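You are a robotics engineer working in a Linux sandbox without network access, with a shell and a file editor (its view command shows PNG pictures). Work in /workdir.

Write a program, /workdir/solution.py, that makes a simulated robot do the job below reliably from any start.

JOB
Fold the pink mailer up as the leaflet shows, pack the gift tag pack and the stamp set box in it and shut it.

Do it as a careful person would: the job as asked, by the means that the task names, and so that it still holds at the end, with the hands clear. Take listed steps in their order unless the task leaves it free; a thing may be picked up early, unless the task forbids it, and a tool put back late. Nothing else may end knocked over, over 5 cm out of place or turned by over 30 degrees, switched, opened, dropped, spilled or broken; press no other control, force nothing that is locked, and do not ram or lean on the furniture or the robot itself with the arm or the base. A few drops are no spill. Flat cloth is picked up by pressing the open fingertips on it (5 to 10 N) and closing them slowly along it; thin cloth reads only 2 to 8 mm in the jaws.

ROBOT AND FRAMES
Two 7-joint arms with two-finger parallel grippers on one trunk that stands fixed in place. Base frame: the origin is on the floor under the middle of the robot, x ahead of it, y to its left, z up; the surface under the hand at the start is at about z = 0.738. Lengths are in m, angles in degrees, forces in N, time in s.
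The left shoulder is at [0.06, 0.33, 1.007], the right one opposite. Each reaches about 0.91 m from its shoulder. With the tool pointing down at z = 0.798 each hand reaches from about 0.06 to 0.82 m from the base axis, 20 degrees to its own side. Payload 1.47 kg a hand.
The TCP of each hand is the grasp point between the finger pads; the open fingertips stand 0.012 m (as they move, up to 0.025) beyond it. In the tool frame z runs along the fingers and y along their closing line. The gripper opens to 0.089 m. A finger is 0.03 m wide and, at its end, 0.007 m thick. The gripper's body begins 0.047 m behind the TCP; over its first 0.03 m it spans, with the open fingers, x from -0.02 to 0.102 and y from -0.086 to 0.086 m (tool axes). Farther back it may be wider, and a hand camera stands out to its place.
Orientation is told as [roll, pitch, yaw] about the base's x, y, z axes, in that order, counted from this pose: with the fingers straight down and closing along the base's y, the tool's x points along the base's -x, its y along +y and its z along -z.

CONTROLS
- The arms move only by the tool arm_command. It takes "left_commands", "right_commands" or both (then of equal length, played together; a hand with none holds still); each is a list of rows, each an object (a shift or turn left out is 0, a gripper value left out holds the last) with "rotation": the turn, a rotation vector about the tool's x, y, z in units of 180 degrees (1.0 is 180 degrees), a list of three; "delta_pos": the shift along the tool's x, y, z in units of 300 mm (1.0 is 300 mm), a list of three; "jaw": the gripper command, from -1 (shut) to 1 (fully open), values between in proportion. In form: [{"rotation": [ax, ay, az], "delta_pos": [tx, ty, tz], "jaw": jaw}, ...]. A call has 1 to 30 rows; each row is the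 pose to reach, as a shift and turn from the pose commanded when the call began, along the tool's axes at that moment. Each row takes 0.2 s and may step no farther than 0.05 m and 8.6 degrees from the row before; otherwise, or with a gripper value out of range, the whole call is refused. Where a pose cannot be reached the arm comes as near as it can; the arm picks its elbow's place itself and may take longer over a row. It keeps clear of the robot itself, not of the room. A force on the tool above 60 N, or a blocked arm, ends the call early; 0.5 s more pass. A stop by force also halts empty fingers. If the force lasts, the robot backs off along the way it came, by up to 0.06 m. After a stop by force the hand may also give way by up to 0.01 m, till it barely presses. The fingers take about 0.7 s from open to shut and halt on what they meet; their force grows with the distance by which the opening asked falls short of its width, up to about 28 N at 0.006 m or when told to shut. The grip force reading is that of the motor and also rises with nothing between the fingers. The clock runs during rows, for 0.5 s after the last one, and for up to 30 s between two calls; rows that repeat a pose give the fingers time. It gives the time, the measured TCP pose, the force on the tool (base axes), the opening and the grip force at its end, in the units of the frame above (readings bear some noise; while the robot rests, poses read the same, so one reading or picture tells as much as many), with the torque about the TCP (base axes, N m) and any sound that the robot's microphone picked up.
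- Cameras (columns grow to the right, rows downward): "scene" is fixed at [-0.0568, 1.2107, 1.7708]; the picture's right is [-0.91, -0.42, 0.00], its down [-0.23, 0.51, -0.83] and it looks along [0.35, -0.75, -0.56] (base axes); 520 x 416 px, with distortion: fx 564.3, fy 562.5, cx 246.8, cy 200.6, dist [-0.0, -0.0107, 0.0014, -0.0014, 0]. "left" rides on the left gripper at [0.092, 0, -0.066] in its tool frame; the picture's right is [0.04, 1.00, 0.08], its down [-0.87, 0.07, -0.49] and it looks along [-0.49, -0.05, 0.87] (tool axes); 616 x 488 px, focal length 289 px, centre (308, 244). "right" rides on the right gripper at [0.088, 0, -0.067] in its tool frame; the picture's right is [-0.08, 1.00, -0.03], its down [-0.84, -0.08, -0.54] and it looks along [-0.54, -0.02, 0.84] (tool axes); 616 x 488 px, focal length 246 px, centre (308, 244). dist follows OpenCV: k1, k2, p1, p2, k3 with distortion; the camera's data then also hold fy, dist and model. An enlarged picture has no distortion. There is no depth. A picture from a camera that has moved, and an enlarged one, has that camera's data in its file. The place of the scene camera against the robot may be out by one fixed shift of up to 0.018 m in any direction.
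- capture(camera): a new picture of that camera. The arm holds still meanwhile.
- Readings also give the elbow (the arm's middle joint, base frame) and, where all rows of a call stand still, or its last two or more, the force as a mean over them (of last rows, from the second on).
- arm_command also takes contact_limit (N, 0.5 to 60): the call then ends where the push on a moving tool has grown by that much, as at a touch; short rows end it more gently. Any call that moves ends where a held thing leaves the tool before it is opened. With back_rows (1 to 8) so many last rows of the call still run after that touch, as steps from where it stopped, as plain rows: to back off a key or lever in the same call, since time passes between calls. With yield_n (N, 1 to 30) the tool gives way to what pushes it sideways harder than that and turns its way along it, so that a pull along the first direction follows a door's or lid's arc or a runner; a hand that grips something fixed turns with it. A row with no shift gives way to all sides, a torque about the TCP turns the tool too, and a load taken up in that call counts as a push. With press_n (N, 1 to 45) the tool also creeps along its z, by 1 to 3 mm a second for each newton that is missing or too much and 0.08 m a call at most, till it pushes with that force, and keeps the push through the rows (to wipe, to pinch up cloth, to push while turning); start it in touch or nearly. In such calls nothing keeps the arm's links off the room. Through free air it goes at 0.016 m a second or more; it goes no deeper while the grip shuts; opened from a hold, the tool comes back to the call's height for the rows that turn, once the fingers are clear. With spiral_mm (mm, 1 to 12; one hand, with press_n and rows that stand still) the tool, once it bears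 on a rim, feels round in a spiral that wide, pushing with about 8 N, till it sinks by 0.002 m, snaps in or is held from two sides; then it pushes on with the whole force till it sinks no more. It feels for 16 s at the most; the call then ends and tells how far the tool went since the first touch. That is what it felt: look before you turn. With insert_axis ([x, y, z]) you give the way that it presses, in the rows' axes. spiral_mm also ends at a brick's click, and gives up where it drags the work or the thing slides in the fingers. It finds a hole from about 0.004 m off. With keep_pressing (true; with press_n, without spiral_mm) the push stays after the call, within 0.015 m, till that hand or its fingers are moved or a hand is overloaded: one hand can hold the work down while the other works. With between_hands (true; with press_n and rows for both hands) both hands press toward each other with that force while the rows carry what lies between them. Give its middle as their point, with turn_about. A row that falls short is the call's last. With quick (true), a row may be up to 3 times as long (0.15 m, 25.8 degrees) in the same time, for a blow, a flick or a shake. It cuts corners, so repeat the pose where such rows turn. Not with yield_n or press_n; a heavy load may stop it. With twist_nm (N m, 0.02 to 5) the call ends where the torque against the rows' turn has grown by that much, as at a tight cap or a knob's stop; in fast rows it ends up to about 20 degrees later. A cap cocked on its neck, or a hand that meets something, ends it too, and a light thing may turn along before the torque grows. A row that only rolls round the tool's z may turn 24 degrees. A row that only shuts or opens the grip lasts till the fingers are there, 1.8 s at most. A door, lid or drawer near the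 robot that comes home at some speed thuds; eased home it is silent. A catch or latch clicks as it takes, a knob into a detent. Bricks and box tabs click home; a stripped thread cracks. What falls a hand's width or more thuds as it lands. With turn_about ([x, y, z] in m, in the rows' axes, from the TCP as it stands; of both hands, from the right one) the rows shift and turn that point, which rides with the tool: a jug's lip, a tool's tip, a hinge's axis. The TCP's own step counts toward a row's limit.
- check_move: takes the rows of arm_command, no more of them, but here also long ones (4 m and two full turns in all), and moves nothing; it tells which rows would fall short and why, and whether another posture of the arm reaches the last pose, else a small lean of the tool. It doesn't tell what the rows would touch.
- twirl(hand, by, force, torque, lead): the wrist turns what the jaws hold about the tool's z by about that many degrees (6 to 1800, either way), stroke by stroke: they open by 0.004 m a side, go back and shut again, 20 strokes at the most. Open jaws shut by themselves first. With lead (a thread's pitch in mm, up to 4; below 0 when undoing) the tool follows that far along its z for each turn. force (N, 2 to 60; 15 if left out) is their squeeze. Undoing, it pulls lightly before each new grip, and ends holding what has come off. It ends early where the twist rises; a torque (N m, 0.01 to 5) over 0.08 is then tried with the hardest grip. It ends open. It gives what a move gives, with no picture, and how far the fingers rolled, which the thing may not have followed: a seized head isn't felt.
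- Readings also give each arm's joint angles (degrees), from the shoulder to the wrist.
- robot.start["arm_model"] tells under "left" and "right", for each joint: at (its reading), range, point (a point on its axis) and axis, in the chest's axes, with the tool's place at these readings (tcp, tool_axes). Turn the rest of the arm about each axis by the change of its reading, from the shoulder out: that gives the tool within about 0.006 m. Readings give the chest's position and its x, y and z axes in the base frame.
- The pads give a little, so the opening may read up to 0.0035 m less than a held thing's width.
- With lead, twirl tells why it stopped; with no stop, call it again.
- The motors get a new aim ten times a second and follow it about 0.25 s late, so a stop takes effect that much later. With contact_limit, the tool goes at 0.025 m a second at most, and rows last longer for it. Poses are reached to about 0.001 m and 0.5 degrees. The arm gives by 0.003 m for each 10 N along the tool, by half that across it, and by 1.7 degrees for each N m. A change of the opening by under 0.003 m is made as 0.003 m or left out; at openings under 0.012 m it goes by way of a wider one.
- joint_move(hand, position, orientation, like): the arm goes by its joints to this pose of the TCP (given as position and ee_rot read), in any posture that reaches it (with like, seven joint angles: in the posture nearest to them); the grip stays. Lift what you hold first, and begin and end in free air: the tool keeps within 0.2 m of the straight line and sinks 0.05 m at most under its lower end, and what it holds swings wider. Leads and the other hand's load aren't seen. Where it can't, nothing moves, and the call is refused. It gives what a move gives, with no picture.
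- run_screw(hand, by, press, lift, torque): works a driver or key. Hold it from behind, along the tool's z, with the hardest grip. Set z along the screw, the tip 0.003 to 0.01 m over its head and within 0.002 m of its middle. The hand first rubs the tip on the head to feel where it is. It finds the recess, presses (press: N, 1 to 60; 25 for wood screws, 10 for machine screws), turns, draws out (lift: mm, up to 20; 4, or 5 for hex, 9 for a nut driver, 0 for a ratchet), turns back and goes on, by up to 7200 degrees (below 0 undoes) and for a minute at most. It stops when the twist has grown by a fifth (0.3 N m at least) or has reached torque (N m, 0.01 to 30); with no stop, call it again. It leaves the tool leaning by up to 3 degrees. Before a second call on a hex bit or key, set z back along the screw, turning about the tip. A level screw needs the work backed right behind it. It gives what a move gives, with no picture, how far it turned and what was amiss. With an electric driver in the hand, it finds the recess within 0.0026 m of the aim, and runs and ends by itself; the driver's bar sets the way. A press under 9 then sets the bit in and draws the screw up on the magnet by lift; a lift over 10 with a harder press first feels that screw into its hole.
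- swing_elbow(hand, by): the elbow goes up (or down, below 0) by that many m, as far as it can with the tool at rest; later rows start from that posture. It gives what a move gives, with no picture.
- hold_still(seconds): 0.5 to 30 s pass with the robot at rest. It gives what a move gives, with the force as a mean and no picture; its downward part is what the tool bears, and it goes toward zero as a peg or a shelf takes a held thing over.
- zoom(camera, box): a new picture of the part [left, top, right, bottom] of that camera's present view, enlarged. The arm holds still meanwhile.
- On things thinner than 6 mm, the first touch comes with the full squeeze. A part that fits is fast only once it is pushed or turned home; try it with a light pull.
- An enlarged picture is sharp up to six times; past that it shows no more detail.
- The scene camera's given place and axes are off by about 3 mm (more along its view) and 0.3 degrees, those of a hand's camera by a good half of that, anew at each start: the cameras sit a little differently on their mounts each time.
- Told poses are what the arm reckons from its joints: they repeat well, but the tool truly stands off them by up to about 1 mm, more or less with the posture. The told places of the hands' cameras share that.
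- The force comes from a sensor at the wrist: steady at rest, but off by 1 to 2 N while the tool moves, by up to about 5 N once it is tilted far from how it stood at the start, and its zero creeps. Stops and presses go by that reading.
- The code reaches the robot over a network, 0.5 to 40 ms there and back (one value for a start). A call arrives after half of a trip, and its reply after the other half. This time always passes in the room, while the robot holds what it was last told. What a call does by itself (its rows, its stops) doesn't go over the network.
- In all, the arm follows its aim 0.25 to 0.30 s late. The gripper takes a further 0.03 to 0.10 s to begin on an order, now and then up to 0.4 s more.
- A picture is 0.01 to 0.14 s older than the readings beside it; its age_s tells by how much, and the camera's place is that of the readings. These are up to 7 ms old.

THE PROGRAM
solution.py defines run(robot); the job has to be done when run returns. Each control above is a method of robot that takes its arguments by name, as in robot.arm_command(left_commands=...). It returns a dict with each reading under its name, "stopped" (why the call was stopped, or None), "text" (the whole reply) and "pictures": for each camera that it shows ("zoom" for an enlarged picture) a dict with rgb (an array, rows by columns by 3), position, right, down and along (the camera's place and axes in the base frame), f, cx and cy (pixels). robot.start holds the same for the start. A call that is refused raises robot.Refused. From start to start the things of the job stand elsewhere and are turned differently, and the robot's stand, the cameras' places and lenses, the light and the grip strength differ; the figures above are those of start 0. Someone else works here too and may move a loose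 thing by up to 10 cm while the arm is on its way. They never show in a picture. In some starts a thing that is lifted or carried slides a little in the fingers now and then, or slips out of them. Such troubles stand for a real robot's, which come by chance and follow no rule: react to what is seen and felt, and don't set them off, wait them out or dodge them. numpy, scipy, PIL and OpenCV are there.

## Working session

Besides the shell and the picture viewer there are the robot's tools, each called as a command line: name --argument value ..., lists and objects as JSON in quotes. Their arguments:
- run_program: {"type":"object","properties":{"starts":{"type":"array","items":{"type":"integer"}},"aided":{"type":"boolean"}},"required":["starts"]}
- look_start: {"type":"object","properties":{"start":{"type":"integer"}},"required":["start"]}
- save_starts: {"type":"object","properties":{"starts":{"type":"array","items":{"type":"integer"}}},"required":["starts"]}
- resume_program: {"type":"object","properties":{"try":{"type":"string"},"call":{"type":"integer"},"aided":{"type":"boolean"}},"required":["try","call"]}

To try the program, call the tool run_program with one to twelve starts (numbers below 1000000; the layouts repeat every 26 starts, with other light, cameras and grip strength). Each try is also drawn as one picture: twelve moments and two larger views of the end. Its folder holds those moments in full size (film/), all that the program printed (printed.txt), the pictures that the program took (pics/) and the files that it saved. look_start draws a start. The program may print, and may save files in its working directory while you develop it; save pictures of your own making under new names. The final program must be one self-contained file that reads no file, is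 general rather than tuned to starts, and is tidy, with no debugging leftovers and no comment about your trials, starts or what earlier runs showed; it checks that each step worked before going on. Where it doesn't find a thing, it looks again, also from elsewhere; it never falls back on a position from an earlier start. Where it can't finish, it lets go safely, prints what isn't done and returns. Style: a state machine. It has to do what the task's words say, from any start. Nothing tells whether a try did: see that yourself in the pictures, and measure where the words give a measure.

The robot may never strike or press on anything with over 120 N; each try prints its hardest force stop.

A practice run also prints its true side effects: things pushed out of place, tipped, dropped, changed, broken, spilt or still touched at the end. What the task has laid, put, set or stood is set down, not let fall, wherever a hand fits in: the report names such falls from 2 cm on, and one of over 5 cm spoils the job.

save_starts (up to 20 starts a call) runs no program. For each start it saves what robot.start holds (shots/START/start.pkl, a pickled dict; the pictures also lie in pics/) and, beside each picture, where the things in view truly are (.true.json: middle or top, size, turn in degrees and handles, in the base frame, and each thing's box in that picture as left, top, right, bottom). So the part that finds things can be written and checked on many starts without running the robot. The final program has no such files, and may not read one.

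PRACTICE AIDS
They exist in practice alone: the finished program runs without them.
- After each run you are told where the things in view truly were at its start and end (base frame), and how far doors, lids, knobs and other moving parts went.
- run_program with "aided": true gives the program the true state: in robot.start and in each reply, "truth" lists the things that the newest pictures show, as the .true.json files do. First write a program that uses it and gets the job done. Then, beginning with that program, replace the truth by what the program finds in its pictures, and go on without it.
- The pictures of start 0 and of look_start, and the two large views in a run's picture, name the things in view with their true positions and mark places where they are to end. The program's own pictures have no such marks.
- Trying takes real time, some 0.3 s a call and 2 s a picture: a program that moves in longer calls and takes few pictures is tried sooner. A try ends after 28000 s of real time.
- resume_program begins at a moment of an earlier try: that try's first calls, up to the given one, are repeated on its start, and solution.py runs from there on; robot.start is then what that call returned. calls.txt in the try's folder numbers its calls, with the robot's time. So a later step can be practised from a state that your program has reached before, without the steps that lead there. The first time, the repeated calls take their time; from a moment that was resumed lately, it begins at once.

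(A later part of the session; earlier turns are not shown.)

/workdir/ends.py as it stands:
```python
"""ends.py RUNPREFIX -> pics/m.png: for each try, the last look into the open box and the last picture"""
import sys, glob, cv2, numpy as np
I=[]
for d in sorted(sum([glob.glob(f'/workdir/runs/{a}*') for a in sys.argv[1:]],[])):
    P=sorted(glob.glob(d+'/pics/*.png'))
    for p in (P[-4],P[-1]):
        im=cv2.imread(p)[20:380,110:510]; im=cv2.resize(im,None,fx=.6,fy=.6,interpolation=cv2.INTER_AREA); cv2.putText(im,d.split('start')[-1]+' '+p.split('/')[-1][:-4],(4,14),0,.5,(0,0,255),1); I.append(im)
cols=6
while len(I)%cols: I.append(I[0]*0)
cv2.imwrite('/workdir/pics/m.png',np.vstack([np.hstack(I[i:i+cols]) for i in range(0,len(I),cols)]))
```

run_program --starts '[22,23,24,25,47]'

```text
start 22: the program ran to its end; ended at 460 s after 294 calls; force stops 0; side effects: none; picture: runs/078_start22/film.png
truly, at the start (base frame, m): pink mailer middle [0.572, 0.159, 0.733], turned 131.0 degrees; gift tag pack middle [0.494, 0.479, 0.74], turned -62.0 degrees; pink mailer inside top [0.569, 0.156, 0.734], turned 131.0 degrees; stamp set box middle [0.518, -0.175, 0.74], turned -136.0 degrees; water mister middle [0.378, 0.633, 0.844], turned 62.0 degrees; pink mailer right inner wall middle [0.449, 0.298, 0.733], turned to 0.0 degrees (shut 90.0, open 0.0); pink mailer right wall top middle [0.471, 0.273, 0.733], turned to 0.0 degrees (shut 90.0, open 0.0); pink mailer right front ear middle [0.563, 0.295, 0.733], turned to -0.0 degrees (shut 90.0, open 0.0); pink mailer right outer wall middle [0.493, 0.248, 0.733], turned to -0.0 degrees (shut 90.0, open 0.0); plastic cup middle [0.574, 0.665, 0.781], turned 143.0 degrees; pink mailer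 tuck flap middle [0.387, -0.004, 0.733], turned to -0.0 degrees (shut 90.0, open 0.0); pink mailer lid middle [0.447, 0.048, 0.733], turned to -0.0 degrees (shut 90.0, open 0.0); pink mailer right back ear middle [0.438, 0.185, 0.733], turned to 0.0 degrees (shut 90.0, open 0.0); pink mailer left lid wing middle [0.512, -0.027, 0.733], turned to 0.0 degrees (shut 90.0, open 0.0); pink mailer right lid wing middle [0.381, 0.122, 0.733], turned to 0.0 degrees (shut 90.0, open 0.0); pink mailer front wall middle [0.635, 0.214, 0.733], turned to 0.0 degrees (shut 90.0, open 0.0)
truly, at the end (base frame, m): pink mailer right wall top middle [0.487, 0.211, 0.794], turned to 92.7 degrees (shut 90.0, open 0.0); pink mailer left wall top middle [0.509, 0.042, 0.794], turned to 90.8 degrees (shut 90.0, open 0.0); pink mailer right lid wing middle [0.488, 0.201, 0.769], turned to 93.2 degrees (shut 90.0, open 0.0); pink mailer left lid wing middle [0.507, 0.051, 0.769], turned to 93.3 degrees (shut 90.0, open 0.0); pink mailer right outer wall middle [0.487, 0.214, 0.764], turned to 89.6 degrees (shut 90.0, open 0.0); pink mailer left outer wall middle [0.509, 0.038, 0.764], turned to 89.5 degrees (shut 90.0, open 0.0); pink mailer right inner wall middle [0.488, 0.207, 0.764], turned to 86.6 degrees (shut 90.0, open 0.0); pink mailer left inner wall middle [0.508, 0.046, 0.764], turned to 88.5 degrees (shut 90.0, open 0.0); pink mailer lid middle [0.498, 0.126, 0.792], turned to 91.4 degrees (shut 90.0, open 0.0); pink mailer front wall middle [0.552, 0.133, 0.763], turned to 89.2 degrees (shut 90.0, open 0.0); pink mailer back wall middle [0.445, 0.12, 0.764], turned to 91.2 degrees (shut 90.0, open 0.0); pen pot middle [0.564, -0.368, 0.783], turned 163.0 degrees; water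 mister middle [0.378, 0.633, 0.844], turned 62.0 degrees; plastic cup middle [0.574, 0.665, 0.781], turned 143.0 degrees
truly, parts that move: pink mailer right inner wall turns from 90 (shut) to 0 (open) degrees: 0 at the start, 0 to 108.2 on the way, 86.6 at the end; pink mailer right wall top turns from 90 (shut) to 0 (open) degrees: 0 at the start, 0 to 98.6 on the way, 92.7 at the end; pink mailer right front ear turns from 90 (shut) to 0 (open) degrees: -0 at the start, -28 to 152.1 on the way, 89.5 at the end; pink mailer right outer wall turns from 90 (shut) to 0 (open) degrees: -0 at the start, -0 to 90.4 on the way, 89.6 at the end; pink mailer tuck flap turns from 90 (shut) to 0 (open) degrees: -0 at the start, -0 to 121 on the way, 88.2 at the end; pink mailer lid turns from 90 (shut) to 0 (open) degrees: -0 at the start, -1.9 to 91.4 on the way, 91.4 at the end; pink mailer right back ear turns from 90 (shut) to 0 (open) degrees: 0 at the start, -28.5 to 149.8 on the way, 89.5 at the end; pink mailer left lid wing turns from 90 (shut) to 0 (open) degrees: 0 at the start, 0 to 163.7 on the way, 93.3 at the end
The mailer is folded, packed and shut.

start 23: the program ran to its end; ended at 468 s after 304 calls; force stops 0; side effects: none; picture: runs/078_start23/film.png
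truly, at the start (base frame, m): pink mailer middle [0.588, -0.069, 0.734], turned 64.0 degrees; gift tag pack middle [0.637, 0.243, 0.741], turned 31.0 degrees; pink mailer inside top [0.584, -0.067, 0.735], turned 64.0 degrees; stamp set box middle [0.474, -0.345, 0.74], turned 69.0 degrees; pink mailer left inner wall middle [0.507, -0.237, 0.734], turned to 0.0 degrees (shut 90.0, open 0.0); pink mailer left wall top middle [0.522, -0.207, 0.734], turned to 0.0 degrees (shut 90.0, open 0.0); pink mailer left outer wall middle [0.536, -0.176, 0.734], turned to -0.0 degrees (shut 90.0, open 0.0); pink mailer left back ear middle [0.466, -0.131, 0.734], turned to 0.0 degrees (shut 90.0, open 0.0); pink mailer right lid wing middle [0.479, 0.093, 0.734], turned to 0.0 degrees (shut 90.0, open 0.0); pink mailer left front ear middle [0.616, -0.203, 0.734], turned to -0.0 degrees (shut 90.0, open 0.0); pink mailer left lid wing middle [0.393, -0.086, 0.734], turned to 0.0 degrees (shut 90.0, open 0.0); pink mailer tuck flap middle [0.365, 0.037, 0.734], turned to -0.0 degrees (shut 90.0, open 0.0); pink mailer right back ear middle [0.559, 0.065, 0.734], turned to 0.0 degrees (shut 90.0, open 0.0); pink mailer lid middle [0.436, 0.003, 0.734], turned to -0.0 degrees (shut 90.0, open 0.0); pink mailer back wall middle [0.511, -0.033, 0.734], turned to -0.0 degrees (shut 90.0, open 0.0); pink mailer front wall middle [0.664, -0.105, 0.734], turned to 0.0 degrees (shut 90.0, open 0.0)
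truly, at the end (base frame, m): pink mailer middle [0.514, -0.041, 0.734], turned 76.0 degrees; pink mailer left wall top middle [0.493, -0.123, 0.795], turned to 93.2 degrees (shut 90.0, open 0.0); pink mailer right wall top middle [0.535, 0.042, 0.795], turned to 92.7 degrees (shut 90.0, open 0.0); pink mailer left lid wing middle [0.494, -0.114, 0.77], turned to 92.3 degrees (shut 90.0, open 0.0); pink mailer left outer wall middle [0.492, -0.127, 0.765], turned to 89.6 degrees (shut 90.0, open 0.0); pink mailer right lid wing middle [0.532, 0.032, 0.77], turned to 95.4 degrees (shut 90.0, open 0.0); pink mailer right outer wall middle [0.536, 0.045, 0.765], turned to 89.6 degrees (shut 90.0, open 0.0); pink mailer left inner wall middle [0.494, -0.12, 0.765], turned to 86.2 degrees (shut 90.0, open 0.0); pink mailer right inner wall middle [0.534, 0.038, 0.765], turned to 86.7 degrees (shut 90.0, open 0.0); pink mailer lid middle [0.514, -0.041, 0.793], turned to 91.3 degrees (shut 90.0, open 0.0); pink mailer front wall middle [0.567, -0.054, 0.764], turned to 89.2 degrees (shut 90.0, open 0.0); pink mailer back wall middle [0.462, -0.028, 0.765], turned to 91.2 degrees (shut 90.0, open 0.0); mailer leaflet middle [0.899, -0.119, 0.865], turned -98.0 degrees
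truly, parts that move: pink mailer left inner wall turns from 90 (shut) to 0 (open) degrees: 0 at the start, 0 to 98.8 on the way, 86.2 at the end; pink mailer left wall top turns from 90 (shut) to 0 (open) degrees: 0 at the start, -0.4 to 98.6 on the way, 93.2 at the end; pink mailer left outer wall turns from 90 (shut) to 0 (open) degrees: -0 at the start, -0 to 90.4 on the way, 89.6 at the end; pink mailer left back ear turns from 90 (shut) to 0 (open) degrees: 0 at the start, -34.6 to 148.2 on the way, 89.5 at the end; pink mailer right lid wing turns from 90 (shut) to 0 (open) degrees: 0 at the start, 0 to 166.1 on the way, 95.4 at the end; pink mailer left front ear turns from 90 (shut) to 0 (open) degrees: -0 at the start, -35.7 to 151.7 on the way, 89.5 at the end; pink mailer left lid wing turns from 90 (shut) to 0 (open) degrees: 0 at the start, 0 to 163.9 on the way, 92.3 at the end; pink mailer tuck flap turns from 90 (shut) to 0 (open) degrees: -0 at the start, -0 to 120.6 on the way, 88.2 at the end
The mailer is folded, packed and shut.

start 24: the program ran to its end; ended at 449 s after 310 calls; force stops 0; side effects: none; picture: runs/078_start24/film.png
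truly, at the start (base frame, m): pink mailer middle [0.543, 0.072, 0.741], turned -1.0 degrees; gift tag pack middle [0.424, 0.322, 0.748], turned -37.0 degrees; pink mailer inside top [0.543, 0.076, 0.743], turned -1.0 degrees; stamp set box middle [0.534, -0.263, 0.748], turned 135.0 degrees; pink mailer left lid wing middle [0.446, 0.241, 0.741], turned to 0.0 degrees (shut 90.0, open 0.0); pink mailer left back ear middle [0.435, 0.156, 0.741], turned to 0.0 degrees (shut 90.0, open 0.0); pink mailer lid middle [0.545, 0.24, 0.741], turned to -0.0 degrees (shut 90.0, open 0.0); pink mailer tuck flap middle [0.546, 0.319, 0.741], turned to -0.0 degrees (shut 90.0, open 0.0); pink mailer back wall middle [0.544, 0.157, 0.741], turned to -0.0 degrees (shut 90.0, open 0.0); pink mailer left outer wall middle [0.424, 0.073, 0.741], turned to -0.0 degrees (shut 90.0, open 0.0); pink mailer left wall top middle [0.391, 0.074, 0.741], turned to 0.0 degrees (shut 90.0, open 0.0); pink mailer left inner wall middle [0.357, 0.074, 0.741], turned to 0.0 degrees (shut 90.0, open 0.0); pink mailer right lid wing middle [0.644, 0.239, 0.741], turned to 0.0 degrees (shut 90.0, open 0.0); pink mailer right back ear middle [0.653, 0.154, 0.741], turned to 0.0 degrees (shut 90.0, open 0.0); pink mailer left front ear middle [0.434, -0.01, 0.741], turned to -0.0 degrees (shut 90.0, open 0.0); pink mailer front wall middle [0.543, -0.012, 0.741], turned to 0.0 degrees (shut 90.0, open 0.0)
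truly, at the end (base frame, m): pink mailer middle [0.497, 0.107, 0.741], turned 101.0 degrees; pink mailer left wall top middle [0.514, 0.024, 0.802], turned to 92.6 degrees (shut 90.0, open 0.0); pink mailer right wall top middle [0.481, 0.191, 0.802], turned to 90.4 degrees (shut 90.0, open 0.0); pink mailer left lid wing middle [0.511, 0.033, 0.778], turned to 93.7 degrees (shut 90.0, open 0.0); pink mailer left outer wall middle [0.514, 0.021, 0.772], turned to 89.6 degrees (shut 90.0, open 0.0); pink mailer right lid wing middle [0.481, 0.182, 0.778], turned to 91.9 degrees (shut 90.0, open 0.0); pink mailer right outer wall middle [0.48, 0.194, 0.772], turned to 89.5 degrees (shut 90.0, open 0.0); pink mailer left inner wall middle [0.513, 0.028, 0.772], turned to 86.7 degrees (shut 90.0, open 0.0); pink mailer right inner wall middle [0.481, 0.187, 0.772], turned to 88.9 degrees (shut 90.0, open 0.0); pink mailer lid middle [0.497, 0.107, 0.8], turned to 91.4 degrees (shut 90.0, open 0.0); pink mailer front wall middle [0.551, 0.118, 0.772], turned to 89.2 degrees (shut 90.0, open 0.0); pink mailer back wall middle [0.445, 0.097, 0.772], turned to 91.2 degrees (shut 90.0, open 0.0); mailer leaflet middle [0.91, 0.073, 0.873], turned -94.0 degrees
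truly, parts that move: pink mailer left lid wing turns from 90 (shut) to 0 (open) degrees: 0 at the start, 0 to 165.1 on the way, 93.7 at the end; pink mailer left back ear turns from 90 (shut) to 0 (open) degrees: 0 at the start, -29.4 to 148.1 on the way, 89.5 at the end; pink mailer lid turns from 90 (shut) to 0 (open) degrees: -0 at the start, -2 to 91.4 on the way, 91.4 at the end; pink mailer tuck flap turns from 90 (shut) to 0 (open) degrees: -0 at the start, -0 to 120.9 on the way, 88.2 at the end; pink mailer back wall turns from 90 (shut) to 0 (open) degrees: -0 at the start, -0.1 to 148.8 on the way, 91.2 at the end; pink mailer left outer wall turns from 90 (shut) to 0 (open) degrees: -0 at the start, -0 to 90.4 on the way, 89.6 at the end; pink mailer left wall top turns from 90 (shut) to 0 (open) degrees: 0 at the start, 0 to 98.8 on the way, 92.6 at the end; pink mailer left inner wall turns from 90 (shut) to 0 (open) degrees: 0 at the start, 0 to 100.3 on the way, 86.7 at the end
The mailer is folded, packed and shut.

start 25: the program ran to its end; ended at 539 s after 391 calls; force stops 0; side effects: none; picture: runs/078_start25/film.png
truly, at the start (base frame, m): pink mailer middle [0.57, 0.004, 0.738], turned -140.0 degrees; gift tag pack middle [0.559, -0.259, 0.745], turned -114.0 degrees; pink mailer inside top [0.573, 0.001, 0.74], turned -140.0 degrees; stamp set box middle [0.551, 0.272, 0.745], turned 57.0 degrees; pink mailer right inner wall middle [0.428, -0.117, 0.738], turned to 0.0 degrees (shut 90.0, open 0.0); pink mailer right wall top middle [0.454, -0.095, 0.738], turned to 0.0 degrees (shut 90.0, open 0.0); pink mailer right back ear middle [0.541, -0.13, 0.738], turned to 0.0 degrees (shut 90.0, open 0.0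); pen pot middle [0.432, 0.419, 0.789], turned 124.0 degrees; pink mailer right outer wall middle [0.479, -0.073, 0.738], turned to -0.0 degrees (shut 90.0, open 0.0); pink mailer right lid wing middle [0.603, -0.188, 0.738], turned to 0.0 degrees (shut 90.0, open 0.0); pink mailer left front ear middle [0.599, 0.138, 0.738], turned to -0.0 degrees (shut 90.0, open 0.0); glue bottle middle [0.574, 0.467, 0.824], turned 95.0 degrees; pink mailer front wall middle [0.515, 0.068, 0.738], turned to 0.0 degrees (shut 90.0, open 0.0); pink mailer right front ear middle [0.433, -0.003, 0.738], turned to -0.0 degrees (shut 90.0, open 0.0); pink mailer back wall middle [0.625, -0.061, 0.738], turned to -0.0 degrees (shut 90.0, open 0.0); pink mailer left outer wall middle [0.661, 0.081, 0.738], turned to -0.0 degrees (shut 90.0, open 0.0)
truly, at the end (base frame, m): pink mailer right wall top middle [0.511, 0.056, 0.799], turned to 91.0 degrees (shut 90.0, open 0.0); pink mailer left wall top middle [0.513, -0.115, 0.799], turned to 89.7 degrees (shut 90.0, open 0.0); pink mailer right lid wing middle [0.51, 0.046, 0.774], turned to 93.0 degrees (shut 90.0, open 0.0); pink mailer left lid wing middle [0.512, -0.105, 0.774], turned to 93.4 degrees (shut 90.0, open 0.0); pink mailer right outer wall middle [0.511, 0.059, 0.769], turned to 89.6 degrees (shut 90.0, open 0.0); pink mailer left outer wall middle [0.513, -0.118, 0.769], turned to 89.5 degrees (shut 90.0, open 0.0); pink mailer right inner wall middle [0.511, 0.052, 0.769], turned to 88.4 degrees (shut 90.0, open 0.0); pink mailer left inner wall middle [0.513, -0.111, 0.769], turned to 89.6 degrees (shut 90.0, open 0.0); pink mailer lid middle [0.512, -0.029, 0.797], turned to 91.3 degrees (shut 90.0, open 0.0);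 pink mailer front wall middle [0.566, -0.029, 0.768], turned to 89.2 degrees (shut 90.0, open 0.0); pink mailer back wall middle [0.459, -0.03, 0.769], turned to 91.2 degrees (shut 90.0, open 0.0); pen pot middle [0.432, 0.419, 0.789], turned 124.0 degrees; glue bottle middle [0.574, 0.467, 0.824], turned 95.0 degrees
truly, parts that move: pink mailer right inner wall turns from 90 (shut) to 0 (open) degrees: 0 at the start, 0 to 105.4 on the way, 88.4 at the end; pink mailer right wall top turns from 90 (shut) to 0 (open) degrees: 0 at the start, -0.4 to 99 on the way, 91 at the end; pink mailer right back ear turns from 90 (shut) to 0 (open) degrees: 0 at the start, -38.4 to 148.5 on the way, 89.5 at the end; pink mailer right outer wall turns from 90 (shut) to 0 (open) degrees: -0 at the start, -0 to 90.4 on the way, 89.6 at the end; pink mailer right lid wing turns from 90 (shut) to 0 (open) degrees: 0 at the start, 0 to 163 on the way, 93 at the end; pink mailer left front ear turns from 90 (shut) to 0 (open) degrees: -0 at the start, -25.3 to 152.5 on the way, 89.5 at the end; pink mailer front wall turns from 90 (shut) to 0 (open) degrees: 0 at the start, 0 to 145.5 on the way, 89.2 at the end; pink mailer right front ear turns from 90 (shut) to 0 (open) degrees: -0 at the start, -25.3 to 149.7 on the way, 89.5 at the end
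While packing the items: stopped in row 12 (right hand): the held thing left the tool; the commanded pose is now the measured one
While packing the items: stopped in row 6 (left hand): the held thing left the tool; the commanded pose is now the measured one
The mailer is folded, packed and shut.

start 47: the program ran to its end; ended at 447 s after 292 calls; force stops 0; side effects: none; picture: runs/078_start47/film.png
truly, at the start (base frame, m): pink mailer middle [0.651, 0.001, 0.734], turned 135.0 degrees; gift tag pack middle [0.515, 0.332, 0.74], turned -46.0 degrees; pink mailer inside top [0.648, -0.002, 0.735], turned 135.0 degrees; stamp set box middle [0.62, -0.322, 0.74], turned 89.0 degrees; pink mailer right inner wall middle [0.519, 0.132, 0.734], turned to 0.0 degrees (shut 90.0, open 0.0); pink mailer right wall top middle [0.543, 0.109, 0.734], turned to 0.0 degrees (shut 90.0, open 0.0); pink mailer right outer wall middle [0.567, 0.085, 0.734], turned to -0.0 degrees (shut 90.0, open 0.0); pink mailer right front ear middle [0.633, 0.136, 0.734], turned to -0.0 degrees (shut 90.0, open 0.0); pink mailer right back ear middle [0.516, 0.019, 0.734], turned to 0.0 degrees (shut 90.0, open 0.0); pink mailer front wall middle [0.711, 0.06, 0.734], turned to 0.0 degrees (shut 90.0, open 0.0); pink mailer right lid wing middle [0.462, -0.048, 0.734], turned to 0.0 degrees (shut 90.0, open 0.0); pink mailer back wall middle [0.591, -0.059, 0.734], turned to -0.0 degrees (shut 90.0, open 0.0); pink mailer lid middle [0.533, -0.118, 0.734], turned to -0.0 degrees (shut 90.0, open 0.0); pink mailer left front ear middle [0.787, -0.017, 0.734], turned to -0.0 degrees (shut 90.0, open 0.0); pink mailer left outer wall middle [0.736, -0.083,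 0.734], turned to -0.0 degrees (shut 90.0, open 0.0)
truly, at the end (base frame, m): pink mailer right wall top middle [0.515, 0.051, 0.795], turned to 90.5 degrees (shut 90.0, open 0.0); pink mailer left wall top middle [0.52, -0.12, 0.795], turned to 84.9 degrees (shut 90.0, open 0.0); pink mailer right lid wing middle [0.514, 0.041, 0.77], turned to 93.3 degrees (shut 90.0, open 0.0); pink mailer right outer wall middle [0.515, 0.054, 0.764], turned to 89.5 degrees (shut 90.0, open 0.0); pink mailer right inner wall middle [0.515, 0.047, 0.765], turned to 88.8 degrees (shut 90.0, open 0.0); pink mailer left lid wing middle [0.519, -0.111, 0.77], turned to 91.5 degrees (shut 90.0, open 0.0); pink mailer left outer wall middle [0.52, -0.123, 0.764], turned to 89.6 degrees (shut 90.0, open 0.0); pink mailer left inner wall middle [0.52, -0.116, 0.765], turned to 94.4 degrees (shut 90.0, open 0.0); pink mailer lid middle [0.517, -0.034, 0.792], turned to 91.5 degrees (shut 90.0, open 0.0); pink mailer front wall middle [0.572, -0.033, 0.764], turned to 89.3 degrees (shut 90.0, open 0.0); pink mailer back wall middle [0.464, -0.036, 0.764], turned to 91.1 degrees (shut 90.0, open 0.0)
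truly, parts that move: pink mailer right inner wall turns from 90 (shut) to 0 (open) degrees: 0 at the start, 0 to 105.6 on the way, 88.8 at the end; pink mailer right wall top turns from 90 (shut) to 0 (open) degrees: 0 at the start, -0.4 to 99.1 on the way, 90.5 at the end; pink mailer right outer wall turns from 90 (shut) to 0 (open) degrees: -0 at the start, -0 to 90.4 on the way, 89.5 at the end; pink mailer right front ear turns from 90 (shut) to 0 (open) degrees: -0 at the start, -27.9 to 152.4 on the way, 89.5 at the end; pink mailer right back ear turns from 90 (shut) to 0 (open) degrees: 0 at the start, -24.4 to 147.4 on the way, 89.5 at the end; pink mailer front wall turns from 90 (shut) to 0 (open) degrees: 0 at the start, 0 to 146.5 on the way, 89.3 at the end; pink mailer right lid wing turns from 90 (shut) to 0 (open) degrees: 0 at the start, 0 to 162.9 on the way, 93.3 at the end; pink mailer back wall turns from 90 (shut) to 0 (open) degrees: -0 at the start, -0 to 147.2 on the way, 91.1 at the end
The mailer is folded, packed and shut.
```

```bash
cd /workdir; python3 ends.py 078 073_start58 073_start19 073_start20
```

```text
(no output)
```

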